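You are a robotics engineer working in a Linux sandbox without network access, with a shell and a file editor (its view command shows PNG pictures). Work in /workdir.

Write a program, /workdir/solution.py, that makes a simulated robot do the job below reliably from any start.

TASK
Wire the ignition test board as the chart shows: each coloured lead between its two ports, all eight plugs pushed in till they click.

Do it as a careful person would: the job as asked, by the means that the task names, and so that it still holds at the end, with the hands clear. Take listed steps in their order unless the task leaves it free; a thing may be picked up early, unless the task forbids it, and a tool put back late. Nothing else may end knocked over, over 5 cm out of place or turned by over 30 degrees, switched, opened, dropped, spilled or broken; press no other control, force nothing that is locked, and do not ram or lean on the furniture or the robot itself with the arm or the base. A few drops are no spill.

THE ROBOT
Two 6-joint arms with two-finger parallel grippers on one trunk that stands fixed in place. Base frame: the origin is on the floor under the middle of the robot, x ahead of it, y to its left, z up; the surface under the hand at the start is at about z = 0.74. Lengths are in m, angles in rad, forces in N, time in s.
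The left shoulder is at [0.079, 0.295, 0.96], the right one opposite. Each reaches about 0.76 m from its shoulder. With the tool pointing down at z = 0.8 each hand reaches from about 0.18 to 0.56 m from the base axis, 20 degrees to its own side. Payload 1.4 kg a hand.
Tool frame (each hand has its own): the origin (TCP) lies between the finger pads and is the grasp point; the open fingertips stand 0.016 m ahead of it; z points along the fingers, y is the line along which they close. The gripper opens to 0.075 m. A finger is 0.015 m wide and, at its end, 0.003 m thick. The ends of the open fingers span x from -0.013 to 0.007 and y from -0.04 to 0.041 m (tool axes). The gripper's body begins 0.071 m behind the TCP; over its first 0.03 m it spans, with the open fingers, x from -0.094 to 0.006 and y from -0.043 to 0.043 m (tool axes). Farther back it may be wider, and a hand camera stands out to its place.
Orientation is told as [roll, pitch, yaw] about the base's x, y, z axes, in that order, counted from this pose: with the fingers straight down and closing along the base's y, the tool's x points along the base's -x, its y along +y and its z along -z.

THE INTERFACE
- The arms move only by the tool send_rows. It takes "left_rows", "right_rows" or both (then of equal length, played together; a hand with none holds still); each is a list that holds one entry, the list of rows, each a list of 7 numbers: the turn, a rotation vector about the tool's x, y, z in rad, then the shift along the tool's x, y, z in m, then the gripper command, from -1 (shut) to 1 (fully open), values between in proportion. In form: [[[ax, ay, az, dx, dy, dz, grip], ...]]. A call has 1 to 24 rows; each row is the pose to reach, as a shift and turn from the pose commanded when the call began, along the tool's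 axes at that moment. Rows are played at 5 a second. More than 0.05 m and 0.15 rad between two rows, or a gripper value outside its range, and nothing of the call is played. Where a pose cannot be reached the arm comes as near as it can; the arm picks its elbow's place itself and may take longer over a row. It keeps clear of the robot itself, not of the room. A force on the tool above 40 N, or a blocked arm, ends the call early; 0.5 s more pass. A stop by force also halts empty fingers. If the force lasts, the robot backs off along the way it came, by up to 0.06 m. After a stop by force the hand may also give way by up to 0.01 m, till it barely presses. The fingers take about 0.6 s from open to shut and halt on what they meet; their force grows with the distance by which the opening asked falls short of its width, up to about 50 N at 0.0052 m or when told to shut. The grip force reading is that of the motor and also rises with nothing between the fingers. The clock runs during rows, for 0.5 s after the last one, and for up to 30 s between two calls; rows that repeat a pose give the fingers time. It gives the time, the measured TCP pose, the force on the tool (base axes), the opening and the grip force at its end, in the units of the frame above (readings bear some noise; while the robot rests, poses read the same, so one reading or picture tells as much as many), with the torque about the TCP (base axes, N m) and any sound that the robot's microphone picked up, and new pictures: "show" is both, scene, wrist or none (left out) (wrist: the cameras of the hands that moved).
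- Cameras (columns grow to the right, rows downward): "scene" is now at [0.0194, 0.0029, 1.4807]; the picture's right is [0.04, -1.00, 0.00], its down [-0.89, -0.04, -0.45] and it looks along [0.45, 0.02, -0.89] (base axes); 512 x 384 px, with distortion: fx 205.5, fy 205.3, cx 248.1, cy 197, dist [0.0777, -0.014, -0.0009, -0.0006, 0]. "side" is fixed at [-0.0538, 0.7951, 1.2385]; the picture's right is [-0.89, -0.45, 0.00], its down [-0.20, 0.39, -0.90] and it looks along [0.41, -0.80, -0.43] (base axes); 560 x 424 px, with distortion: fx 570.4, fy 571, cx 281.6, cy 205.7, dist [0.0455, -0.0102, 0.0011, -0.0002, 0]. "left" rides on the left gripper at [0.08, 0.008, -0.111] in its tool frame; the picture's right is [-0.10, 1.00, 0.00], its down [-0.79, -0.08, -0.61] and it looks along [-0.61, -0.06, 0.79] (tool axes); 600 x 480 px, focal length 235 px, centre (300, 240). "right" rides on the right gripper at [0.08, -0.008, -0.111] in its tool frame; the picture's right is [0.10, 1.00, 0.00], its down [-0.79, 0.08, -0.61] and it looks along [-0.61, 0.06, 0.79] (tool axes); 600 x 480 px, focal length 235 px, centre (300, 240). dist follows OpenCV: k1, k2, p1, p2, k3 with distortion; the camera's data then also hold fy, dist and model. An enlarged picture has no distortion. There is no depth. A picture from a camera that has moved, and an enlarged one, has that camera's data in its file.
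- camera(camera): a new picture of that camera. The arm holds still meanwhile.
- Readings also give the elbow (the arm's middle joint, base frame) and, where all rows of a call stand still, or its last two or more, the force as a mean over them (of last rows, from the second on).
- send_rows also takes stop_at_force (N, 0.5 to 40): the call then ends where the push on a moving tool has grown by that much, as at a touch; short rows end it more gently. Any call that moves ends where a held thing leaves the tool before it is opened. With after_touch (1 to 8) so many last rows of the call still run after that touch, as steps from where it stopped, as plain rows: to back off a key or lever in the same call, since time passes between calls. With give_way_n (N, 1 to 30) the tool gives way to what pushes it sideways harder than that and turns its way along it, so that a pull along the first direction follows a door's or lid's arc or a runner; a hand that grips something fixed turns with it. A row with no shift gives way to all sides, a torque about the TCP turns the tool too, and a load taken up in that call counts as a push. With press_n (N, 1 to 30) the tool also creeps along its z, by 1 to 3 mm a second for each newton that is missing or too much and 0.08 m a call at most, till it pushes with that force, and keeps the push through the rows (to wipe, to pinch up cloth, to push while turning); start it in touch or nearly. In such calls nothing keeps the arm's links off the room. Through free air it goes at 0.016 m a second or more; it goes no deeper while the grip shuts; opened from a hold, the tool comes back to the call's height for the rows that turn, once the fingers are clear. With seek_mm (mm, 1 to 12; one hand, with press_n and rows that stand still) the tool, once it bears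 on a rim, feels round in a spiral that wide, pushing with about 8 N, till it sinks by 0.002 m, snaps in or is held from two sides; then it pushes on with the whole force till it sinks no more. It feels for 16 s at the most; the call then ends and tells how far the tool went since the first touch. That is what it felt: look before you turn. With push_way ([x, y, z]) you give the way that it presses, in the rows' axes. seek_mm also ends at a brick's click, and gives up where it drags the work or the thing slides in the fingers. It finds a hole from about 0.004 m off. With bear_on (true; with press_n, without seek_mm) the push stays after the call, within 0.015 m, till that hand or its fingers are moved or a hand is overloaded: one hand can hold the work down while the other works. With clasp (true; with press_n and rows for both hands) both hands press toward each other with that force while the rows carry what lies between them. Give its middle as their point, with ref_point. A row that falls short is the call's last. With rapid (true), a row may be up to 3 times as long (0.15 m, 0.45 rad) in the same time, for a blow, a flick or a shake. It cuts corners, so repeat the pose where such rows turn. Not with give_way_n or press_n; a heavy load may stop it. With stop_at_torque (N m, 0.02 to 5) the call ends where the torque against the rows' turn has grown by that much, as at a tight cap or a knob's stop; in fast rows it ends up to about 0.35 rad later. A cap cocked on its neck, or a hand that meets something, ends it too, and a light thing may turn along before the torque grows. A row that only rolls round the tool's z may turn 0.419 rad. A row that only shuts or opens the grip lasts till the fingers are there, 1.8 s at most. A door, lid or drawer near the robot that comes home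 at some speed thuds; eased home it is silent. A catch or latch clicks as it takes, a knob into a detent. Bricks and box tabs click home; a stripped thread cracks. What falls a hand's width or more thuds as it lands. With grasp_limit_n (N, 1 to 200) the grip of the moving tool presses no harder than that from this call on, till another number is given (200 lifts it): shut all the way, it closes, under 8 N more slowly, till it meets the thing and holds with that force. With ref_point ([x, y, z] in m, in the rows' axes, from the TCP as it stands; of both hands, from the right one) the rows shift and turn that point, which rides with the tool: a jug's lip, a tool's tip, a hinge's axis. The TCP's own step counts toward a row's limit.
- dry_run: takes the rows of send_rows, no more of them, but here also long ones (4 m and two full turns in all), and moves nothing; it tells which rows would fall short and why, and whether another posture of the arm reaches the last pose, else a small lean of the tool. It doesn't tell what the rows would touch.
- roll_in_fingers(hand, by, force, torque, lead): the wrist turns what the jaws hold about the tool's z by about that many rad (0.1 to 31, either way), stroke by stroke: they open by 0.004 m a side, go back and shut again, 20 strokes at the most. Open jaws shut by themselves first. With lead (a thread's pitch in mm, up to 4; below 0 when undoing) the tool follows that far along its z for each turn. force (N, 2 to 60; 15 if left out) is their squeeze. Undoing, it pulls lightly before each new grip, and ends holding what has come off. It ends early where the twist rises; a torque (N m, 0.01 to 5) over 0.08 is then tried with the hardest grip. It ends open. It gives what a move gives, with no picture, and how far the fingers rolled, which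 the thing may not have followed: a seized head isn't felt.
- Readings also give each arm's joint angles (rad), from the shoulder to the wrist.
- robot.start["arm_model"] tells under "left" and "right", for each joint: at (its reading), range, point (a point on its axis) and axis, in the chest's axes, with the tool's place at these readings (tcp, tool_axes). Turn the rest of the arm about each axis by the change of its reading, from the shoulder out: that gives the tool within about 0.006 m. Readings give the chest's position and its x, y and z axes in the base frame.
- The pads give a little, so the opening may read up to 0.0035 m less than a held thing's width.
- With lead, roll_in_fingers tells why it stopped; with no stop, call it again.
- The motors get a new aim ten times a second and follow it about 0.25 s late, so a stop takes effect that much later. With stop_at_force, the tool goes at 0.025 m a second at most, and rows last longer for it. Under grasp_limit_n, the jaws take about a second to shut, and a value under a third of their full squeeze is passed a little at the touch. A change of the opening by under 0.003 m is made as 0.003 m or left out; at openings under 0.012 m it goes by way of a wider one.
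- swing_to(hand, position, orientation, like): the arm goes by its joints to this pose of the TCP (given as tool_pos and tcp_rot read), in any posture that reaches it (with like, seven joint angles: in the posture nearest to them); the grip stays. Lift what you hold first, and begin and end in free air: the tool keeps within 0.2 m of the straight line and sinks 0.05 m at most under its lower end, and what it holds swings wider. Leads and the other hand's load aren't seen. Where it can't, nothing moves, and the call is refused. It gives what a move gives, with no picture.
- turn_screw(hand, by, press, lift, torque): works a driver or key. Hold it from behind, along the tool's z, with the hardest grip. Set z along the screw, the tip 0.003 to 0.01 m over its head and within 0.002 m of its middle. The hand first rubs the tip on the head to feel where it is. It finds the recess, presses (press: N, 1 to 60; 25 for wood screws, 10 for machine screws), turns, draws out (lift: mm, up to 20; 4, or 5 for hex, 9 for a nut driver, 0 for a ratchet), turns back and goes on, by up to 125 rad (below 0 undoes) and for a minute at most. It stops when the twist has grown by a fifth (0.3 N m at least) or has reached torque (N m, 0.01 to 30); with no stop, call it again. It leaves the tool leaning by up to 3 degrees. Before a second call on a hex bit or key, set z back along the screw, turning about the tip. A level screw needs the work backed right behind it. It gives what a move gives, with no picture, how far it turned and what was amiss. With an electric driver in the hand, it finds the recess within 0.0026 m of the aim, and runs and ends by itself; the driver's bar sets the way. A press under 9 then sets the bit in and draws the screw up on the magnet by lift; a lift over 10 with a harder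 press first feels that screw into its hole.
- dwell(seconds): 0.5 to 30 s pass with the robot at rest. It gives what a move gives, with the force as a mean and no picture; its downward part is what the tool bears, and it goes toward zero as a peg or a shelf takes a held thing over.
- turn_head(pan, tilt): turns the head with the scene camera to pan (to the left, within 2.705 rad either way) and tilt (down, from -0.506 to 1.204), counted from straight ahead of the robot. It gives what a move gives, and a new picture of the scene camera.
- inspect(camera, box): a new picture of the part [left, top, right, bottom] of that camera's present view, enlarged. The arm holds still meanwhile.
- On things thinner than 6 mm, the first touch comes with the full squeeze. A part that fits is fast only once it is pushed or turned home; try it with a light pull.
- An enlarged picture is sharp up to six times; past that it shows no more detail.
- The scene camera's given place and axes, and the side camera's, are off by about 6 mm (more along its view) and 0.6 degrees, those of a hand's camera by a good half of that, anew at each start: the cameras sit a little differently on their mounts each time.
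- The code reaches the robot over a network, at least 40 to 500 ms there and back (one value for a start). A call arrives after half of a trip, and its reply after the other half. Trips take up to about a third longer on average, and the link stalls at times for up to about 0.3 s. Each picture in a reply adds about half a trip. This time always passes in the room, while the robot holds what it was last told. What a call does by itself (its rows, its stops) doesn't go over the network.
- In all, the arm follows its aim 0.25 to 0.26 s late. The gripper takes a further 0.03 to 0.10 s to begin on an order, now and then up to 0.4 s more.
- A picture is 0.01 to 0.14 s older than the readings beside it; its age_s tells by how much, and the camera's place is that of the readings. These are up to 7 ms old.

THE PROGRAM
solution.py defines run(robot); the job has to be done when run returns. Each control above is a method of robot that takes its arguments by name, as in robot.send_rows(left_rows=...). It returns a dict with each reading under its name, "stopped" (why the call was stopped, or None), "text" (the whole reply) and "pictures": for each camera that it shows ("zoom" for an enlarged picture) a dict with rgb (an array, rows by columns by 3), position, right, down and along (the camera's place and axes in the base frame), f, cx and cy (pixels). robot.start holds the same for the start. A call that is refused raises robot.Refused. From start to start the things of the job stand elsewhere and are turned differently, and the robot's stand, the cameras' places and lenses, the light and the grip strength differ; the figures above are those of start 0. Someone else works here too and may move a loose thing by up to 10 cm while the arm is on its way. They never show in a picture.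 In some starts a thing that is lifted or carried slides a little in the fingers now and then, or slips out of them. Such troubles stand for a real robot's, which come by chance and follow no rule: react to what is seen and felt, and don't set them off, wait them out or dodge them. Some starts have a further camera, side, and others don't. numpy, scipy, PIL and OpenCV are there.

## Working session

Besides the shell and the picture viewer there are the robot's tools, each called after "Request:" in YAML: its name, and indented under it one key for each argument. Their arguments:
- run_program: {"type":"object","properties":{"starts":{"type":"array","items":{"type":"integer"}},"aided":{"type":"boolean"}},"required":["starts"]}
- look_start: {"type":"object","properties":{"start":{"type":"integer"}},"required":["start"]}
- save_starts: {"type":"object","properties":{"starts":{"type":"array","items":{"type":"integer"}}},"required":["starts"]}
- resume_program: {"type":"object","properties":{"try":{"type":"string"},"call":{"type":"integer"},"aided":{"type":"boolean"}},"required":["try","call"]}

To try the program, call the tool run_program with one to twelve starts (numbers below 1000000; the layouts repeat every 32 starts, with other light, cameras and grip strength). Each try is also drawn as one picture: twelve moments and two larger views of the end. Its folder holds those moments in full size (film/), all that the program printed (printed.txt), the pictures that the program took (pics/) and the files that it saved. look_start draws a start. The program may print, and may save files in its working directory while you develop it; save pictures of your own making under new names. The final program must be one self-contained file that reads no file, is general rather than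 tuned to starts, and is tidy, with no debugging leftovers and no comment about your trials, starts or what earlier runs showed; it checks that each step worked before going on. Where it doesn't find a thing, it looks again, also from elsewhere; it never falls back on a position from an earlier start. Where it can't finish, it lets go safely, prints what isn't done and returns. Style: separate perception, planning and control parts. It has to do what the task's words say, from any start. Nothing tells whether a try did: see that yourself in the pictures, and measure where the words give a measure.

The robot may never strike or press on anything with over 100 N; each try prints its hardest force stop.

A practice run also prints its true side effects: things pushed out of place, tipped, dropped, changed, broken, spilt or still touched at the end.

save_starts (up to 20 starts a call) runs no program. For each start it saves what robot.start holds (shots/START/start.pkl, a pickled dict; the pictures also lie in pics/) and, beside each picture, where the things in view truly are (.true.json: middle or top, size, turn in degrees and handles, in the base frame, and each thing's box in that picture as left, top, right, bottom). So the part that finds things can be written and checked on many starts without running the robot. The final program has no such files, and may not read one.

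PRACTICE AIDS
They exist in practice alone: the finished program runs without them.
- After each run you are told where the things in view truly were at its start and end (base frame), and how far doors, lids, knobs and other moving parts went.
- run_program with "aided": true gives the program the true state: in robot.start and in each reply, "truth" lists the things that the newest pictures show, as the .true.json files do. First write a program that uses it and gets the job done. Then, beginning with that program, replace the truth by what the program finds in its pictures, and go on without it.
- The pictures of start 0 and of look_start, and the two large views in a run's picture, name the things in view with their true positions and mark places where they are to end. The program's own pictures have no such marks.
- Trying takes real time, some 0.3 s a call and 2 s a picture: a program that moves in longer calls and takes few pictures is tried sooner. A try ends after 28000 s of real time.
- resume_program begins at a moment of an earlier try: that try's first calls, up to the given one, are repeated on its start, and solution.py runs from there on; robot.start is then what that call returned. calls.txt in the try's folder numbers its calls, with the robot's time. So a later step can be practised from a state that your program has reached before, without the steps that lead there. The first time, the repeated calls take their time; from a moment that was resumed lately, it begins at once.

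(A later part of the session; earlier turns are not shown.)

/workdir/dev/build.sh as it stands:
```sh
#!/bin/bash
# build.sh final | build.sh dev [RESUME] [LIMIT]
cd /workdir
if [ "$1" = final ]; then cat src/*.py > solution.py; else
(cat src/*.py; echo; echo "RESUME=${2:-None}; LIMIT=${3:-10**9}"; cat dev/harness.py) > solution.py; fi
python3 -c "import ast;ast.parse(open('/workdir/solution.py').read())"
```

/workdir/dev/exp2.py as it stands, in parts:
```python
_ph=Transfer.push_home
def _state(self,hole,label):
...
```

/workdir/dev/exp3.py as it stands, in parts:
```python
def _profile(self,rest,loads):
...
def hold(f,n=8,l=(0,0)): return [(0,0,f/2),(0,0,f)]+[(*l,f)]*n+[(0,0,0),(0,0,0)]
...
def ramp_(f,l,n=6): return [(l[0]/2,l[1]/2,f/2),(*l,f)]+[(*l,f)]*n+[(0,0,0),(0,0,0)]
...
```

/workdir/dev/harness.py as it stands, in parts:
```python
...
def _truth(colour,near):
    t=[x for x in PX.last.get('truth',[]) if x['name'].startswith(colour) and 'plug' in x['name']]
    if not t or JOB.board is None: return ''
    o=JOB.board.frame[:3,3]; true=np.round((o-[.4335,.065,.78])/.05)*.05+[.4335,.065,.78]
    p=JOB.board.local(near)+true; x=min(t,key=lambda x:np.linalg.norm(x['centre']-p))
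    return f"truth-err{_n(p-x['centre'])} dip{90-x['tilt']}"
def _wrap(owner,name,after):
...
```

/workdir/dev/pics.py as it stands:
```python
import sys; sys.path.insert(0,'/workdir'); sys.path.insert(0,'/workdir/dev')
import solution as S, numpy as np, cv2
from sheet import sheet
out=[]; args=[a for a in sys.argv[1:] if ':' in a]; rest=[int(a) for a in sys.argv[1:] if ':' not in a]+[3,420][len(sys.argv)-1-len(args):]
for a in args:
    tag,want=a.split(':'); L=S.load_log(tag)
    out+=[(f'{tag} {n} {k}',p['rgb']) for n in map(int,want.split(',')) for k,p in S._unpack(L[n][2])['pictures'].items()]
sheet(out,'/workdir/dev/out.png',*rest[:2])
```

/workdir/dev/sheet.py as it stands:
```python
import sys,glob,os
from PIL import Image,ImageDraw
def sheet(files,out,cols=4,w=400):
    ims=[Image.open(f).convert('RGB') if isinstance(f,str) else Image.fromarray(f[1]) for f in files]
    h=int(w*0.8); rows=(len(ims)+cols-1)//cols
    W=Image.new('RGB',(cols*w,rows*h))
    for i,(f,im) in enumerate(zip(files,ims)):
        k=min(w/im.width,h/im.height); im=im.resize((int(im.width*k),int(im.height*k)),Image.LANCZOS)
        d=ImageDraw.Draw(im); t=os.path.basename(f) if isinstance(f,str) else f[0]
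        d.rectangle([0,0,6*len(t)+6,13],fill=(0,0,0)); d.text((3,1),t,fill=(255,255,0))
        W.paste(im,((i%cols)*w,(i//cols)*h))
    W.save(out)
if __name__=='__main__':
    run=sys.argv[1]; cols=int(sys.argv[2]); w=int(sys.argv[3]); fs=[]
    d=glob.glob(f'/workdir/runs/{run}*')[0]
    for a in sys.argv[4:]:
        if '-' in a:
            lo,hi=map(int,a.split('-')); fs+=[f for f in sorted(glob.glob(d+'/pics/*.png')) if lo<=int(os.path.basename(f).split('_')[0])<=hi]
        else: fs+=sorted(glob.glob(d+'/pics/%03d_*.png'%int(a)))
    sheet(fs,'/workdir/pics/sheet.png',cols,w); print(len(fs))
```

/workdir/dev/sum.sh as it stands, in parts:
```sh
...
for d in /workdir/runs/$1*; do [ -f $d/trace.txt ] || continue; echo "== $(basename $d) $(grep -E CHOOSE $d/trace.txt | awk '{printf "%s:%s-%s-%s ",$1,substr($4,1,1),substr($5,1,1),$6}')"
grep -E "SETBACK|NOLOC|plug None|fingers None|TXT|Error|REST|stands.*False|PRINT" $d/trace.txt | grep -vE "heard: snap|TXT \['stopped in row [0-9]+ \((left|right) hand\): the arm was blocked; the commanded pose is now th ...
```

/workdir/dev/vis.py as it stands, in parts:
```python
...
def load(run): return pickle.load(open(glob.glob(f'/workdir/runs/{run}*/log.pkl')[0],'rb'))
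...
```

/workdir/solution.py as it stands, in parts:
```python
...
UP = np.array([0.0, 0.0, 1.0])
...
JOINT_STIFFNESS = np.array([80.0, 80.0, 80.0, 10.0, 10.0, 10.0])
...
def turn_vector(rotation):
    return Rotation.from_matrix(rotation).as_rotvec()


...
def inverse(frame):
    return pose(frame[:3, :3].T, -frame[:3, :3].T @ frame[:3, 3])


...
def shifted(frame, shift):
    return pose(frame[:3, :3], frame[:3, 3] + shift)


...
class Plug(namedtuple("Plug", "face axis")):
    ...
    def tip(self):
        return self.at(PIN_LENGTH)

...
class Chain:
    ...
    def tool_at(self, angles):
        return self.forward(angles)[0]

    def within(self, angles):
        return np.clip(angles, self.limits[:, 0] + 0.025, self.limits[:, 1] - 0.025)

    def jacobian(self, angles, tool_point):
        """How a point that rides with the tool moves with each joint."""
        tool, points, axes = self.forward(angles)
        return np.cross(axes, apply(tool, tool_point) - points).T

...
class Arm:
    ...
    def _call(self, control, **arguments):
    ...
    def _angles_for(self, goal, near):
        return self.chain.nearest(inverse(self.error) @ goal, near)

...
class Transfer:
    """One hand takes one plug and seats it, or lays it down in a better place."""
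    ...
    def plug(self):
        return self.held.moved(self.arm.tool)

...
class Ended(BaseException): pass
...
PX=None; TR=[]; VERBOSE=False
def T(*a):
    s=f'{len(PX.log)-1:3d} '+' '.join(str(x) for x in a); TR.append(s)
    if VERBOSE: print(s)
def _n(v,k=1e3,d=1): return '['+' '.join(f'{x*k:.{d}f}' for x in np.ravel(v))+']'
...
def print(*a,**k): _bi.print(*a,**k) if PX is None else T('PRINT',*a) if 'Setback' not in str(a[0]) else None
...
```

Request:
resume_program:
  try: "025_start8"
  call: 33
  aided: true

```text
start 8: the program ran to its end; ended at 59 s after 14 calls; force stops 0; side effects: ig green lead b is still touched; picture: runs/037_start8/film.png
truly, at the start (base frame, m): red lead middle [0.238, 0.089, 0.743]; red bullet plug middle [0.272, 0.285, 0.746], turned 169.0 degrees; red bullet plug middle [0.226, -0.108, 0.746], turned 5.0 degrees; white lead middle [0.242, 0.067, 0.746]; white bullet plug middle [0.22, 0.223, 0.746], turned -167.0 degrees; white bullet plug middle [0.24, -0.091, 0.746], turned -3.0 degrees; yellow lead middle [0.283, 0.042, 0.742]; yellow bullet plug middle [0.291, 0.241, 0.746], turned 172.0 degrees; yellow bullet plug middle [0.274, -0.156, 0.746], turned 172.0 degrees; green lead middle [0.334, 0.022, 0.742]; green bullet plug middle [0.338, 0.181, 0.746], turned 0.0 degrees; green bullet plug middle [0.331, -0.137, 0.746], turned 10.0 degrees; countershaft middle [0.45, 0.395, 0.795], turned 90.0 degrees; case dowel middle [0.34, 0.4, 0.754], turned 90.0 degrees; thrust washer middle [0.282, 0.4, 0.748], turned 90.0 degrees; shift drum middle [0.4, 0.445, 0.791], turned 90.0 degrees
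truly, at the end (base frame, m): red lead middle [0.238, 0.089, 0.743]; red bullet plug middle [0.272, 0.285, 0.746], turned 169.0 degrees; red bullet plug middle [0.226, -0.108, 0.746], turned 5.0 degrees; white lead middle [0.242, 0.067, 0.746]; white bullet plug middle [0.22, 0.223, 0.746], turned -167.0 degrees; white bullet plug middle [0.24, -0.091, 0.746], turned -3.0 degrees; yellow lead middle [0.283, 0.042, 0.742]; yellow bullet plug middle [0.291, 0.241, 0.746], turned 172.0 degrees; yellow bullet plug middle [0.274, -0.156, 0.746], turned 172.0 degrees; green lead middle [0.42, 0.007, 0.814]; green bullet plug middle [0.34, 0.111, 0.747], turned -151.0 degrees; green bullet plug middle [0.433, -0.08, 0.791], turned 8.0 degrees; shift drum middle [0.4, 0.445, 0.791], turned 90.0 degrees; countershaft middle [0.45, 0.395, 0.795], turned 90.0 degrees; blue work t-shirt middle [0.419, -0.357, 0.783], its own corners (two of the hem, then the upper outer ends) [[0.535, -0.391, 0.742], [0.465, -0.249, 0.742], [0.414, -0.279, 0.749], [0.443, -0.399, 0.741]], the middle of its top edge [0.351, -0.253, 0.745], 12% lying open; case dowel middle [0.34, 0.45, 0.754], turned 90.0 degrees
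F0 true [0.0 0.0 0.0][-0.0 -0.0 0.0] tip [-0.3 -0.5 -1.1] tilt [0.4 0.7] lean31.2 T 2 []
F9 [2.0, -0.1, 7.4] [-0.05, -0.16, -0.03] None true [-0.7 0.3 -7.6][0.3 -0.2 0.3] tip [-2.0 0.6 -8.4] tilt [-0.4 0.8] lean32.2 T 2 []
[([0.34, 0.11, 0.747], 72, [0.733, 0.762]), ([0.432, -0.08, 0.792], 2, [0.772, 0.812])]
F13 [2.8, -0.4, 10.2] [0.02, -0.2, 0.0] None true [-0.7 0.4 -8.6][0.1 -0.3 0.3] tip [-2.1 -0.1 -9.6] tilt [-0.9 0.6] lean32.9 T 1 []
[([0.34, 0.11, 0.747], 72, [0.733, 0.762]), ([0.433, -0.08, 0.791], 1, [0.771, 0.811])]
F16 [-2.9, -3.0, 3.2] [-0.07, 0.03, -0.01] stopped in row 1 (right hand): the arm was blocked; the commanded pose is now the measured one true [-1.0 0.4 -8.9][0.1 -0.4 0.1] tip [-2.4 -0.3 -10.1] tilt [-0.7 0.6] lean32.8 T 1 []
[([0.34, 0.111, 0.747], 72, [0.733, 0.762]), ([0.433, -0.08, 0.791], 1, [0.771, 0.811])]
46
seated 0 calls 48 setbacks 0 rests 0
```

```bash
cd /workdir; python3 dev/pics.py 037.8:46,47 2 700
```

```text
(no output)
```

View /workdir/dev/out.png

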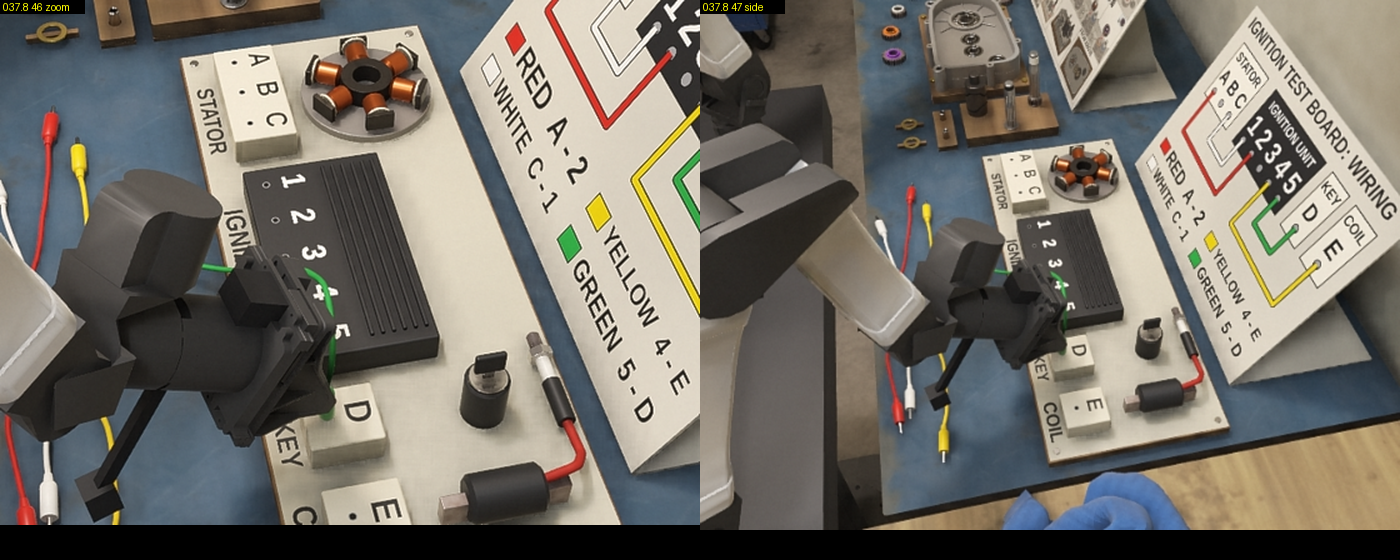

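```bash
cd /workdir; cat > dev/exp4.py <<'E'

def _exp(self,hole):
    if len(PX.log)<=PX.upto: return _ph(self,hole)
    arm,start,top=self.arm,self.arm.tool,self.plug.tip[2]
    rest=shifted(start,(hole[2]-0.010-top)*UP)
    _profile(self,rest,hold(7,3)); _state(self,hole,'F7')
    B=np.array([self.side,np.cross(UP,self.side),-UP])
    angles=arm._angles_for(rest,arm.angles); J=arm.chain.jacobian(angles,self.held.face)
    def cmd(f): return arm.chain.within(angles-arm.stiction.sag+J.T@(arm.error[:3,:3].T@(np.array(f,float)@B))/JOINT_STIFFNESS)
    for lim in (12,16,19,22):
        steps=list(np.linspace(arm.command,cmd((-3,0,24)),23))[1:]
        s0=inverse(arm.chain.tool_at(arm.command)); P=[s0@arm.chain.tool_at(a) for a in steps]
        r=arm._call('send_rows',**{arm.hand+'_rows':[[[*map(float,turn_vector(p[:3,:3])),*map(float,p[:3,3]),-1.0] for p in P]]},stop_at_force=lim)
        _bi.print(lim,r['stopped'],r[arm.hand+'_ft_force'],_n(arm.angles-angles,1e3,0),[l for l in r['text'].split('\n') if 'heard' in l or 'force on' in l and l!=r['stopped']])
        arm.command=arm.angles if r['stopped'] else steps[-1]
        _profile(self,rest,[(0,0,0)]*2); _state(self,hole,'')
        if any('snap' in h for h in arm.heard): break
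    raise Ended()
Transfer.push_home=_exp
E
dev/build.sh dev "('025.8',33)"; cat dev/exp2.py dev/exp3.py dev/exp4.py >> solution.py
```

```text
(no output)
```

Request:
resume_program:
  try: "025_start8"
  call: 33
  aided: true

```text
start 8: the program ran to its end; ended at 69 s after 14 calls; force stops 0; side effects: ig green lead b is still touched; picture: runs/038_start8/film.png
truly, at the start (base frame, m): red lead middle [0.238, 0.089, 0.743]; red bullet plug middle [0.272, 0.285, 0.746], turned 169.0 degrees; red bullet plug middle [0.226, -0.108, 0.746], turned 5.0 degrees; white lead middle [0.242, 0.067, 0.746]; white bullet plug middle [0.22, 0.223, 0.746], turned -167.0 degrees; white bullet plug middle [0.24, -0.091, 0.746], turned -3.0 degrees; yellow lead middle [0.283, 0.042, 0.742]; yellow bullet plug middle [0.291, 0.241, 0.746], turned 172.0 degrees; yellow bullet plug middle [0.274, -0.156, 0.746], turned 172.0 degrees; green lead middle [0.334, 0.022, 0.742]; green bullet plug middle [0.338, 0.181, 0.746], turned 0.0 degrees; green bullet plug middle [0.331, -0.137, 0.746], turned 10.0 degrees; countershaft middle [0.45, 0.395, 0.795], turned 90.0 degrees; case dowel middle [0.34, 0.4, 0.754], turned 90.0 degrees; thrust washer middle [0.282, 0.4, 0.748], turned 90.0 degrees; shift drum middle [0.4, 0.445, 0.791], turned 90.0 degrees
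truly, at the end (base frame, m): red lead middle [0.238, 0.089, 0.743]; red bullet plug middle [0.272, 0.285, 0.746], turned 169.0 degrees; red bullet plug middle [0.226, -0.108, 0.746], turned 5.0 degrees; white lead middle [0.242, 0.067, 0.746]; white bullet plug middle [0.22, 0.223, 0.746], turned -167.0 degrees; white bullet plug middle [0.24, -0.091, 0.746], turned -3.0 degrees; yellow lead middle [0.283, 0.042, 0.742]; yellow bullet plug middle [0.291, 0.241, 0.746], turned 172.0 degrees; yellow bullet plug middle [0.274, -0.156, 0.746], turned 172.0 degrees; green lead middle [0.421, 0.008, 0.812]; green bullet plug middle [0.34, 0.111, 0.747], turned -150.0 degrees; green bullet plug middle [0.433, -0.08, 0.786], turned 8.0 degrees; shift drum middle [0.4, 0.445, 0.791], turned 90.0 degrees; countershaft middle [0.45, 0.395, 0.795], turned 90.0 degrees; blue work t-shirt middle [0.419, -0.357, 0.783], its own corners (two of the hem, then the upper outer ends) [[0.535, -0.391, 0.742], [0.465, -0.249, 0.742], [0.414, -0.279, 0.749], [0.443, -0.399, 0.741]], the middle of its top edge [0.351, -0.253, 0.745], 12% lying open; case dowel middle [0.34, 0.45, 0.754], turned 90.0 degrees
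F7 true [0.0 0.0 0.0][0.0 -0.0 0.0] tip [-1.5 -0.0 -8.4] tilt [-0.2 0.7] lean32.0 T 2 []
12 stopped in row 17 (right hand): the force on the tool changed by as much as was asked; the commanded pose now lies on the row's line, as far along as the tool got [-5.0, -3.0, 6.1] [-1 3 -7 8 -8 -6] []
 true [-0.1 -0.0 -1.3][-0.1 0.0 -0.4] tip [-1.4 -0.0 -9.7] tilt [0.1 0.7] lean31.5 T 1 []
16 stopped in row 19 (right hand): the force on the tool changed by as much as was asked; the commanded pose now lies on the row's line, as far along as the tool got [-4.4, -3.1, 5.5] [1 23 -5 -15 -7 -6] ['heard: snap']
 true [-0.3 0.1 -6.2][-0.2 -0.4 -0.4] tip [-1.9 -0.0 -14.6] tilt [-0.1 0.5] lean32.2 T 1 ['heard: snap']
seated 0 calls 48 setbacks 0 rests 0
```

```bash
cd /workdir; python3 - <<'E'
s=open('dev/exp3.py').read()
s=s[:s.index('EXPS=[')]+"""def slow(f,l,n=18): return [(l[0]*k,l[1]*k,f*k) for k in np.linspace(0.3,1,n-1)]+[(0,0,0)]
EXPS=[('F7',hold(7,3)),('fast24 long',ramp_(24,(-3,0),11)),('slow24',slow(24,(-3,0),17)),('slow24',slow(24,(-3,0),17))]
"""
open('dev/exp3.py','w').write(s)
E
dev/build.sh dev "('025.8',33)"; cat dev/exp2.py dev/exp3.py >> solution.py; python3 - <<'E'
import pickle
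L=pickle.load(open('/workdir/runs/038_start8/log2.pkl','rb'))
t=0
for n,e in enumerate(L):
    if 't' in e[2]:
        if n>33: print(n,e[0],len(e[1].get('right_rows',[[]])[0]),round(e[2]['t']-t,1))
        t=e[2]['t']
E
```

```text
35 send_rows 8 10.8
38 send_rows 22 6.3
40 send_rows 2 1.1
43 send_rows 22 6.9
45 send_rows 2 1.1
```

Request:
resume_program:
  try: "025_start8"
  call: 33
  aided: true

```text
start 8: the program ran to its end; ended at 59 s after 10 calls; force stops 0; side effects: ig green lead b is still touched; picture: runs/039_start8/film.png
truly, at the start (base frame, m): red lead middle [0.238, 0.089, 0.743]; red bullet plug middle [0.272, 0.285, 0.746], turned 169.0 degrees; red bullet plug middle [0.226, -0.108, 0.746], turned 5.0 degrees; white lead middle [0.242, 0.067, 0.746]; white bullet plug middle [0.22, 0.223, 0.746], turned -167.0 degrees; white bullet plug middle [0.24, -0.091, 0.746], turned -3.0 degrees; yellow lead middle [0.283, 0.042, 0.742]; yellow bullet plug middle [0.291, 0.241, 0.746], turned 172.0 degrees; yellow bullet plug middle [0.274, -0.156, 0.746], turned 172.0 degrees; green lead middle [0.334, 0.022, 0.742]; green bullet plug middle [0.338, 0.181, 0.746], turned 0.0 degrees; green bullet plug middle [0.331, -0.137, 0.746], turned 10.0 degrees; countershaft middle [0.45, 0.395, 0.795], turned 90.0 degrees; case dowel middle [0.34, 0.4, 0.754], turned 90.0 degrees; thrust washer middle [0.282, 0.4, 0.748], turned 90.0 degrees; shift drum middle [0.4, 0.445, 0.791], turned 90.0 degrees
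truly, at the end (base frame, m): red lead middle [0.238, 0.089, 0.743]; red bullet plug middle [0.272, 0.285, 0.746], turned 169.0 degrees; red bullet plug middle [0.226, -0.108, 0.746], turned 5.0 degrees; white lead middle [0.242, 0.067, 0.746]; white bullet plug middle [0.22, 0.223, 0.746], turned -167.0 degrees; white bullet plug middle [0.24, -0.091, 0.746], turned -3.0 degrees; yellow lead middle [0.283, 0.042, 0.742]; yellow bullet plug middle [0.291, 0.241, 0.746], turned 172.0 degrees; yellow bullet plug middle [0.274, -0.156, 0.746], turned 172.0 degrees; green lead middle [0.42, 0.007, 0.812]; green bullet plug middle [0.34, 0.111, 0.747], turned -150.0 degrees; green bullet plug middle [0.433, -0.08, 0.786], turned 9.0 degrees; shift drum middle [0.4, 0.445, 0.791], turned 90.0 degrees; countershaft middle [0.45, 0.395, 0.795], turned 90.0 degrees; blue work t-shirt middle [0.419, -0.357, 0.783], its own corners (two of the hem, then the upper outer ends) [[0.535, -0.391, 0.742], [0.465, -0.249, 0.742], [0.414, -0.279, 0.749], [0.443, -0.399, 0.741]], the middle of its top edge [0.351, -0.253, 0.745], 12% lying open; case dowel middle [0.34, 0.45, 0.754], turned 90.0 degrees
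F0 true [0.0 0.0 0.0][-0.0 0.0 -0.0] tip [-0.4 -0.5 -1.1] tilt [0.3 0.7] lean31.4 T 2 []
F7 8rows True true [-0.7 0.4 -7.5][0.2 -0.1 0.2] tip [-1.2 -0.3 -8.7] tilt [0.0 0.8] lean31.8 T 2 []
fast24 long 23rows True true [-0.7 0.7 -13.4][-0.5 -1.2 0.6] tip [-1.7 -0.1 -14.5] tilt [-0.1 0.2] lean33.0 T 1 ['heard: snap']
seated 0 calls 44 setbacks 0 rests 0
```

```bash
cd /workdir; cat > dev/phases.py <<'E'
import sys,glob,re
for run in sys.argv[1:]:
  for d in sorted(glob.glob(f'/workdir/runs/{run}*')):
    try: L=open(d+'/trace.txt').read().split('\n')
    except: continue
    out=[];c=g=e=None
    for l in L:
        if not l.strip() or not l.split()[0].isdigit(): continue
        n=int(l.split()[0])
        if 'CHOOSE' in l: c=n; w=l.split(); ch=w[3][0]+w[4][0]+w[5]
        if ' grip 0.0 ' in l: out.append(f'{ch}:p{n-c}')
        if ' loc tip' in l and 'err' in l: e=n
        if ' press 5 ' in l and e: out.append(f'e{n-e}'); e=None
    print(d[-10:],' '.join(out))
E
python3 dev/phases.py 025; p(){ awk -v a=$2 -v b=$3 '$1>=a && $1<=b' runs/025_start$1/trace.txt | grep -v stands | sed 's/; the commanded pose is now the measured one//; s/ crowd.*//; s/truth-err/e/; s/, approached as far as the arm can//' | cut -c1-170; echo; }; p 6 22 75;  p 1 30 70
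```

```text
025_start0 lwC:p11 e15 lw1:p14 e9 lrA:p10 e13 lr2:p14 e11 lr2:p12 e7 ryE:p11 e11 ly4:p12 ry4:p10 e11 rgD:p10 e9 rg5:p28 e13
025_start1 lwC:p10 e45 lw1:p18 e9 lrA:p10 e11 lr2:p14 rr2:p14 lr2:p12 e13 ryE:p12 e16 ry4:p10 ry4:p10 e17 rgD:p14 e15 rg5:p16 e13 e11
025_start2 rgD:p16 e11 ly4:p10 e17 lg5:p10 e11 ryE:p12 e15 e19 ryE:p10 e7 e24 rw1:p13 e16 lwC:p12 e44 lrA:p17 e13 e24 lr2:p12 e11
025_start3 lwC:p13 rw1:p12 e15 lwC:p10 e37 rgD:p12 e15 ryE:p11 e14 ly4:p26 ry4:p18 rg5:p18 e26 ry4:p12 ly4:p14 e11 lrA:p19 e9 lr2:p12 lr2:p10 e11 lrA:p24 e7
025_start6 rwC:p14 e47 e40 lwC:p11 e15 rw1:p16 lw1:p12 rw1:p14 e11 e29 rw1:p28 e7 lrA:p13 e16 lg5:p12 e14 rgD:p12 e13 e24 rgD:p14 e9 e13 ryE:p14 e20 ry4:p14 ry4:p12 e9
025_start8 rgD:p11 e7 e14 rg5:p12 e11 lwC:p22 e11 rw1:p20
 23  plug [-151.3 -212.4 -28.1] hd-94 dip-0 sh0.73 e[7.7 2.8 5.9] dip0 miss [0.9 -0.6 -1.2]
 24  grip 0.0 0.01
 26  held out12.5 deep4.8 y0.2 lean33.9 yaw-0.7 sh0.68 w10.0 e[2.4 0.2 7.1] dip0
 28  loc tip[10.8 -6.7 17.1] tilt[-2.0 1.6] err[-15.4 15.4 21.1][4.1 -5.6 -1.0]
 29  held out12.6 deep4.6 y-0.1 lean33.6 yaw0.0 sh0.71 w10.0 e[-0.2 -0.8 -0.0] dip87
 31  loc tip[1.7 5.5 5.2] tilt[-0.3 -0.3]
 33  loc tip[0.4 -3.3 6.4] tilt[0.2 0.2]
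 35  loc tip[1.2 -1.8 4.8] tilt[0.1 -0.1]
 37  loc tip[2.2 -0.5 0.8] tilt[-0.2 -0.5]
 39  loc tip[-0.0 -1.6 4.9] tilt[0.1 0.0]
 41  loc tip[-1.2 -1.0 6.2] tilt[0.2 0.1]
 43  loc tip[0.2 0.6 4.2] tilt[-0.1 -0.1]
 44  held out12.4 deep4.4 y-0.0 lean30.9 yaw-0.1 sh0.80 w10.0 e[-0.3 -1.3 -1.1] dip90
 46  loc tip[0.2 2.2 8.5] tilt[-0.3 0.2]
 48  loc tip[0.6 1.1 2.0] tilt[-0.2 -0.3]
 50  loc tip[-2.1 0.2 -0.5] tilt[-0.1 -0.3]
 52  loc tip[-1.7 -0.1 -0.5] tilt[0.0 -0.4]
 54  loc tip[1.2 -0.5 2.5] tilt[-0.2 -0.4]
 56  loc tip[-1.2 -1.7 3.1] tilt[-0.1 -0.2]
 58  loc tip[-0.8 -1.1 4.0] tilt[0.1 -0.1]
 60  loc tip[-1.6 0.3 3.4] tilt[-0.1 -0.2]
 61  held out12.4 deep4.3 y-0.0 lean30.9 yaw-0.1 sh0.67 w10.0 e[-0.7 -0.3 -0.5] dip87
 63  loc tip[-2.5 -0.0 -0.5] tilt[-0.0 -0.3]
 65  loc tip[-2.5 -0.0 -0.5] tilt[0.1 -0.1]
 67  loc tip[1.7 1.3 1.3] tilt[-0.3 -0.5]
 69  loc tip[1.4 1.1 3.9] tilt[-0.2 -0.3]
 71  loc tip[1.5 0.8 3.9] tilt[-0.3 -0.3]
 72  held out12.4 deep4.3 y-0.0 lean32.3 yaw0.0 sh0.69 w10.0 e[0.1 -1.3 -0.4] dip87
 74  loc tip[1.5 0.0 -2.4] tilt[0.6 0.0]
 75  press 5 [0.9, 0.7, 5.6] [-0.5 -0.8 -0.6]

 30  held out12.2 deep5.5 y-0.0 lean34.0 yaw0.3 sh0.81 w10.4 e[-0.3 -0.3 -0.4] dip89
 32  loc tip[-1.3 -1.0 -0.7] tilt[-1.0 -0.1]
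 34  loc tip[-1.4 -0.9 -0.7] tilt[-1.0 -0.1]
 36  loc tip[0.9 -2.3 3.7] tilt[-0.8 -0.0]
 38  loc tip[-1.5 -1.2 3.0] tilt[-0.6 -0.1]
 40  loc tip[-0.4 -1.3 3.1] tilt[-0.7 -0.1]
 42  loc tip[-0.8 -0.8 2.6] tilt[-0.7 -0.1]
 43  held out12.2 deep5.3 y-0.2 lean33.0 yaw0.7 sh0.79 w10.4 e[0.4 -0.0 -0.5] dip89
 45  loc tip[-3.0 0.9 -0.3] tilt[-1.7 0.4]
 47  loc tip[-2.8 0.9 -0.4] tilt[-1.7 0.4]
 49  loc tip[0.5 -0.4 3.2] tilt[-1.7 0.5]
 51  loc tip[0.5 -0.6 3.6] tilt[-1.9 0.5]
 53  loc tip[0.7 -0.5 4.6] tilt[-1.5 0.3]
 54  held out12.3 deep3.3 y-0.2 lean31.7 yaw0.6 sh0.81 w10.4 e[1.8 -0.4 -0.7] dip89
 56  loc tip[1.1 -0.5 6.2] tilt[-0.1 -0.0]
 57  held out12.3 deep3.0 y-0.2 lean31.7 yaw0.6 sh0.79 w10.4 e[1.7 -0.3 -0.6] dip88
 59  loc tip[0.7 1.0 -0.9] tilt[-0.6 0.2]
 61  loc tip[0.7 1.0 -0.9] tilt[-0.7 0.2]
 63  loc tip[1.5 -0.3 3.9] tilt[-0.3 0.0]
 65  loc tip[0.7 -0.3 3.0] tilt[-0.3 0.1]
 66  held out12.3 deep3.0 y-0.2 lean31.5 yaw0.6 sh0.83 w10.4 e[1.9 -0.5 -1.0] dip88
 68  loc tip[-0.3 -0.6 -1.4] tilt[-1.0 0.4]
 69  press 5 [0.3, -0.7, 2.8] [-1.5 0.6 0.7]
 70  press 9 [0.3, 0.0, 7.2] [-2.0 -1.4 -4.7]
```

```bash
cd /workdir; wc -l src/*.py; cat src/a_head.py; cat src/e_arm.py
```

```text
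  147 src/a_head.py
  361 src/b_board.py
  288 src/c_plug.py
  272 src/d_plan.py
  211 src/e_arm.py
  391 src/f_job.py
 1670 total
"""Wire the ignition test board as its chart shows.

The head camera reads the chart and finds the board and the leads.  One plug at a time
is then taken under the eye of a hand camera, stood upright over its port, steered into
the hole by the board's printing and pushed straight down till it clicks.
"""
import copy
from collections import namedtuple

import cv2
import numpy as np
from scipy.optimize import least_squares
from scipy.spatial.transform import Rotation

MM = 0.001
UP = np.array([0.0, 0.0, 1.0])
TABLE_Z = 0.74

# The board's own frame: origin in the mouth of port 3, x to its back, y to its left.
PORT_Y = {"A": 0.2234, "B": 0.1853, "C": 0.1472, "1": 0.076, "2": 0.038, "3": 0.0,
          "4": -0.038, "5": -0.076, "D": -0.145, "E": -0.222}
PORT_HEIGHT, PLATE_HEIGHT = 0.040, 0.014
PLATE_FRONT, PLATE_BACK, PLATE_SIDE, BLOCK_FRONT = -0.040, 0.178, 0.27, -0.017
LETTER_X, LABEL_X = 0.021, -0.0275

# A plug's pin, body and cable boot as (distance ahead of the body's face, radius).
PIN_LENGTH, BODY_LENGTH, BODY_RADIUS = 0.014, 0.0237, 0.006
PLUG_PARTS = [np.array(part) * MM for part in (
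    [(0, 1.75), (12, 1.75), (13.4, 1.15), (14, 0.4)],
    [(-26.8, 3.7), (-25.8, 5.1), (-23.7, 6), (-0.8, 6), (0, 5.3)],
    [(-34, 2.9), (-26.8, 3.7)])]
SHORTEST_LEAD = 0.29
COLOURS = ("red", "white", "yellow", "green")

# The hand, in its tool frame.  A finger's end runs from its toe, on the camera's side, to
# its heel.  The hand holds a plug aslant, with the pin leaning to the side of the camera,
# which so looks squarely at the plug.
TOE, HEEL = np.array([0.005, 0.0, 0.016]), np.array([-0.009, 0.0, 0.018])
GRIP_POINT = np.array([-0.0017, 0.0, 0.0158])
GRIP_BEHIND_FACE, FACE_BEYOND_TOE, AXIS_WITHIN_HEEL = 0.017, 0.0113, 0.0059
USUAL_LEAN, LEAST_LEAN = np.radians([33, 20])
FULL_OPENING, PICK_OPENING = 0.075, 0.021
PLATFORM_FRONT, PLATFORM_TOP = 0.172, 0.905
JOINT_STIFFNESS = np.array([80.0, 80.0, 80.0, 10.0, 10.0, 10.0])


class Setback(Exception):
    """A step did not work out; the job may try it again."""


# ======================================================================================
# Geometry
# ======================================================================================

def unit(v):
    v = np.asarray(v, float)
    return v / np.maximum(np.linalg.norm(v, axis=-1, keepdims=True), 1e-12)


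def turn(rotation_vector):
    return cv2.Rodrigues(np.array(rotation_vector, float))[0]


def turn_vector(rotation):
    return Rotation.from_matrix(rotation).as_rotvec()


def pose(rotation, position):
    result = np.eye(4)
    result[:3, :3], result[:3, 3] = rotation, position
    return result


def inverse(frame):
    return pose(frame[:3, :3].T, -frame[:3, :3].T @ frame[:3, 3])


def apply(frame, points):
    return np.asarray(points, float) @ frame[:3, :3].T + frame[:3, 3]


def shifted(frame, shift):
    return pose(frame[:3, :3], frame[:3, 3] + shift)


def twist(change, pivot):
    """The motion that turns by change[:3] about the pivot and shifts by change[3:]."""
    rotation = turn(change[:3])
    return pose(rotation, pivot + change[3:6] - rotation @ pivot)


def across(axis):
    """Two unit vectors square to the axis and to each other."""
    first = unit(np.cross(axis, np.eye(3)[np.argmin(np.abs(axis))]))
    return first, np.cross(axis, first)


def grid(xs, ys, z=0.0):
    x, y = np.meshgrid(xs, ys, indexing="ij")
    return np.stack([x, y, np.full_like(x, z)], -1)


def ramp(value, low, high):
    return np.clip((value - low) / (high - low), 0, 1)


class Plug(namedtuple("Plug", "face axis")):
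    """Where a plug's body ends and its pin begins, and the way the pin points."""

    def at(self, ahead):
        return self.face + ahead * self.axis

    @property
    def tip(self):
        return self.at(PIN_LENGTH)

    @property
    def middle(self):
        return self.at(-BODY_LENGTH / 2)

    @property
    def grip(self):
        return self.at(-GRIP_BEHIND_FACE)

    @property
    def lean(self):
        """Of a plug in the tool frame: how far its pin leans from the tool's x to its z."""
        return np.arctan2(self.axis[2], self.axis[0])

    @property
    def camera_side(self):
        """Of a plug in the tool frame: the way square to it on which the camera stands."""
        return unit(np.cross([0, 1, 0], self.axis))

    def moved(self, frame):
        return Plug(apply(frame, self.face), self.axis @ frame[:3, :3].T)


def hold_at(lean):
    """A plug in the tool frame, held as far out as it must and as deep as the table allows."""
    axis, side = np.array([[np.cos(lean), 0, np.sin(lean)], [np.sin(lean), 0, -np.cos(lean)]])
    return Plug(axis * (TOE @ axis + FACE_BEYOND_TOE) + side * (min(HEEL @ side, TOE @ side) + AXIS_WITHIN_HEEL), axis)


USUAL_HOLD = hold_at(USUAL_LEAN)


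# ======================================================================================
# Control
# ======================================================================================

class Stiction:
    """Learns how far each joint sags and stops short of its command, and makes up for it."""

    def __init__(self, count):
        self.state = np.tile([0.0, 0.004], (count, 1))
        self.doubt = np.tile(np.diag([0.004, 0.003]) ** 2, (count, 1, 1))

    @property
    def sag(self):
        return self.state[:, 0]

    def command(self, goal, ways):
        return goal - self.sag + ways * self.state[:, 1]

    def forget(self):
        """After a change of posture the sag is another."""
        self.doubt += np.diag([0.003, 0.001]) ** 2

    def learn(self, motions, lags):
        for k, (moved, lag) in enumerate(zip(motions, lags)):
            self.doubt[k] += np.diag([0.0006, 0.0003]) ** 2
            way = np.sign(moved)
            if abs(moved) < 0.0004:
                way = np.sign(self.sag[k] - lag)
                if abs(self.sag[k] - lag) < self.state[k, 1] - 0.001:
                    continue
                lag -= way * 0.001
            slope = np.array([1.0, -way])
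            gain = self.doubt[k] @ slope / (slope @ self.doubt[k] @ slope + 0.0012 ** 2)
            self.state[k] += gain * (lag - slope @ self.state[k])
            self.doubt[k] -= np.outer(gain, slope @ self.doubt[k])
        self.state[:, 1] = np.clip(self.state[:, 1], 0.001, 0.03)


class Arm:
    """One arm with its hand and camera.

    angles are the joints by the motors and command is what they were last told.  error
    takes the tool's pose by the motors to the true one, as far as the camera has shown.
    astray tells that the robot did not follow a command, so that it is only roughly known.
    """

    def __init__(self, robot, hand):
        start = robot.start
        self.robot, self.hand = robot, hand
        self.chain = Chain(start["arm_model"][hand], pose(np.transpose(start["chest axes"]), start["chest position"]))
        self.stiction = Stiction(len(self.chain.joints))
        self.angles = self.command = self.came_from = self.chain.home
        self.camera = View(start["pictures"][hand]).moved(inverse(self.chain.tool))
        self.mount, self.mount_error = self.camera.pose, np.eye(4)
        self.error, self.errors = np.eye(4), []
        self.opening = self.width = start[hand + "_grip_width"]
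        self.heard, self.astray = [], False

    @property
    def tool(self):
        return self.error @ self.chain.tool_at(self.angles)

    def _call(self, control, **arguments):
        try:
            reply = getattr(self.robot, control)(**arguments)
        except self.robot.Refused as refusal:
            raise Setback(str(refusal)) from refusal
        self.heard += [line for line in reply["text"].splitlines() if line.startswith("heard")]
        if control in ("send_rows", "swing_to"):
            self.width = reply[self.hand + "_grip_width"]
            self.angles = np.array(reply[self.hand + "_joint angles"])[self.chain.joints]
        return reply

    # ---- Seeing ----------------------------------------------------------------------

    def _view(self, picture):
        """The picture in the tool frame; its camera's place also tells the joints exactly."""
        view = View(picture)
        read = view.pose @ inverse(self.mount)
        self.angles = self.chain.solve(read, self.angles)[0]
        return view.moved(self.mount_error @ inverse(read))

    def look(self):
        """A new picture, in the tool frame."""
        self.camera = self._view(self._call("camera", camera=self.hand)["pictures"][self.hand])
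        return self.camera

    def zoom(self, tool_points):
        """An enlarged picture of these points; both are in the tool frame."""
        return self._view(self._call("inspect", camera=self.hand, box=self.camera.box(tool_points))["pictures"]["zoom"])

    def zoom_on(self, points):
        """An enlarged picture of these points; both are in the base frame."""
        view = self.zoom(apply(inverse(self.tool), points))
        return view.moved(self.tool)

    def learn_mount(self):
        """See where the open fingers truly stand before the camera; tell whether that worked."""
        tips, along = toes(self.width + 0.024), 0.012 * USUAL_HOLD.axis
        shift = measure_fingers(self.zoom(np.r_[tips + along, tips - along]), self.width)
        if shift is not None:
            self.mount_error = shifted(self.mount_error, -shift)
            self.camera = self.camera.moved(pose(np.eye(3), -shift))
        return shift is not None

    def locate(self, board, rough):
        """Look at the board to learn where the hand truly is; tell whether that worked."""
        view = self.look()
        view = view.moved(self.tool)
        correction = register(view, board, rough)
        if correction is None:
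            correction = register(view, board, not rough)
        if correction is not None:
            self.error = correction @ self.error
            self.errors.append((self.angles, self.error))
        return correction is not None

    # ---- Moving ----------------------------------------------------------------------

    def _play(self, steps):
        """Command these joint angles in turn, and tell whether the arm went through them all."""
        grip = float(np.clip(2 * self.opening / FULL_OPENING - 1, -1, 1))
        for first in range(0, len(steps), 24):
            start = inverse(self.chain.tool_at(self.command))
            poses = [start @ self.chain.tool_at(angles) for angles in steps[first:first + 24]]
            rows = [[*map(float, turn_vector(p[:3, :3])), *map(float, p[:3, 3]), grip] for p in poses]
            reply = self._call("send_rows", **{self.hand + "_rows": [rows]})
            fell_short = "out of reach" in reply["text"]
            self.astray = (self.astray or fell_short) and not reply["stopped"]
            if reply["stopped"] or fell_short:
                self.command = self.angles
                return False
            self.command = steps[first:first + 24][-1]
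        return True

    def _go(self, steps):
        if not self._play(steps):
            raise Setback("the %s arm was stopped on its way" % self.hand)

    def _angles_for(self, goal, near):
        return self.chain.nearest(inverse(self.error) @ goal, near)

    def travel(self, waypoints, stride=0.04):
        """Go through these true poses, with the error met in the likest posture so far."""
        end = self._angles_for(waypoints[-1], self.chain.home)
        if self.errors:
            self.error = min(reversed(self.errors), key=lambda e: np.linalg.norm(e[0] - end))[1]
        steps = [self.command]
        for waypoint in waypoints:
            steps += self.chain.path(steps[-1], self._angles_for(waypoint, self.chain.home), stride)
        steps[-1:] = self.chain.path(steps[-2], steps[-1], stride / 2) + steps[-1:]
        self.stiction.forget()
        self._go(steps[1:])

    def swing(self, goal):
        """Go to this pose in free air by the robot's own way, which sets the command afresh."""
        angles = self.chain.nearest(goal, self.chain.home)
        tool, like = self.chain.tool_at(angles), np.zeros(7)
        like[self.chain.joints] = angles
        orientation = Rotation.from_matrix(tool[:3, :3] * [-1, 1, -1]).as_euler("xyz")
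        reply = self._call("swing_to", hand=self.hand, position=tool[:3, 3].tolist(),
                           orientation=orientation.tolist(), like=like.tolist())
        self.command, self.astray = self.angles if reply["stopped"] else angles, False

    def withdraw(self, shifts, stride=0.025):
        """Shift the hand from where it is by each of these in turn, without turning it."""
        start, steps = self.tool, [self.command]
        for shift in np.cumsum(shifts, 0):
            steps += self.chain.path(steps[-1], self._angles_for(shifted(start, shift), steps[-1]), stride)
        self._go(steps[1:])

    def _arm_motion(self, shift, tool_point):
        """The change of the joints that shifts a point of the tool with the wrist at rest."""
        slopes = self.error[:3, :3] @ self.chain.jacobian(self.angles, tool_point)[:, :3]
        return np.r_[np.linalg.solve(slopes, shift), 0, 0, 0]

    def _nudge(self, goal, tool_point, run_up):
        """The joints stick, so they are brought to the goal with a run-up, always from one side."""
        swing = self._arm_motion(run_up, tool_point)
        swing *= np.abs(swing) > 0.008
        self.came_from = np.where(swing, goal + swing, self.angles)
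        wanted = goal - self.came_from
        command = np.where(np.abs(wanted) > 0.0004, self.stiction.command(goal, np.sign(wanted)), self.command)
        command = self.chain.within(command)
        steps = self.chain.path(self.command, self.chain.within(command + swing), 0.016)
        self._go(steps + steps[-1:] + self.chain.path(steps[-1], command, 0.01) if swing.any() else steps)

    def nudge_to(self, goal, run_up):
        """A short, exact move to a true pose."""
        self._nudge(self._angles_for(goal, self.angles), GRIP_POINT, run_up)

    def nudge_by(self, shift, tool_point, run_up):
        """Shift a point of the tool a little, with the wrist's joints left at rest."""
        self._nudge(self.angles + self._arm_motion(shift, tool_point), tool_point, run_up)

    def learn(self):
        """Take note of how a nudge in free air came out, once a picture has shown it."""
        self.stiction.learn(self.angles - self.came_from, self.angles - self.command)

    def press(self, rest, force, tool_point, stride):
        """Bend the soft joints from this true pose so that the point bears with this force."""
        angles = self._angles_for(rest, self.angles)
        torques = self.chain.jacobian(angles, tool_point).T @ (self.error[:3, :3].T @ force)
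        command = self.chain.within(angles - self.stiction.sag + torques / JOINT_STIFFNESS)
        self._play(self.chain.path(self.command, command, stride))

    def grip(self, opening):
        self.opening = opening
        self._play([self.command])
```

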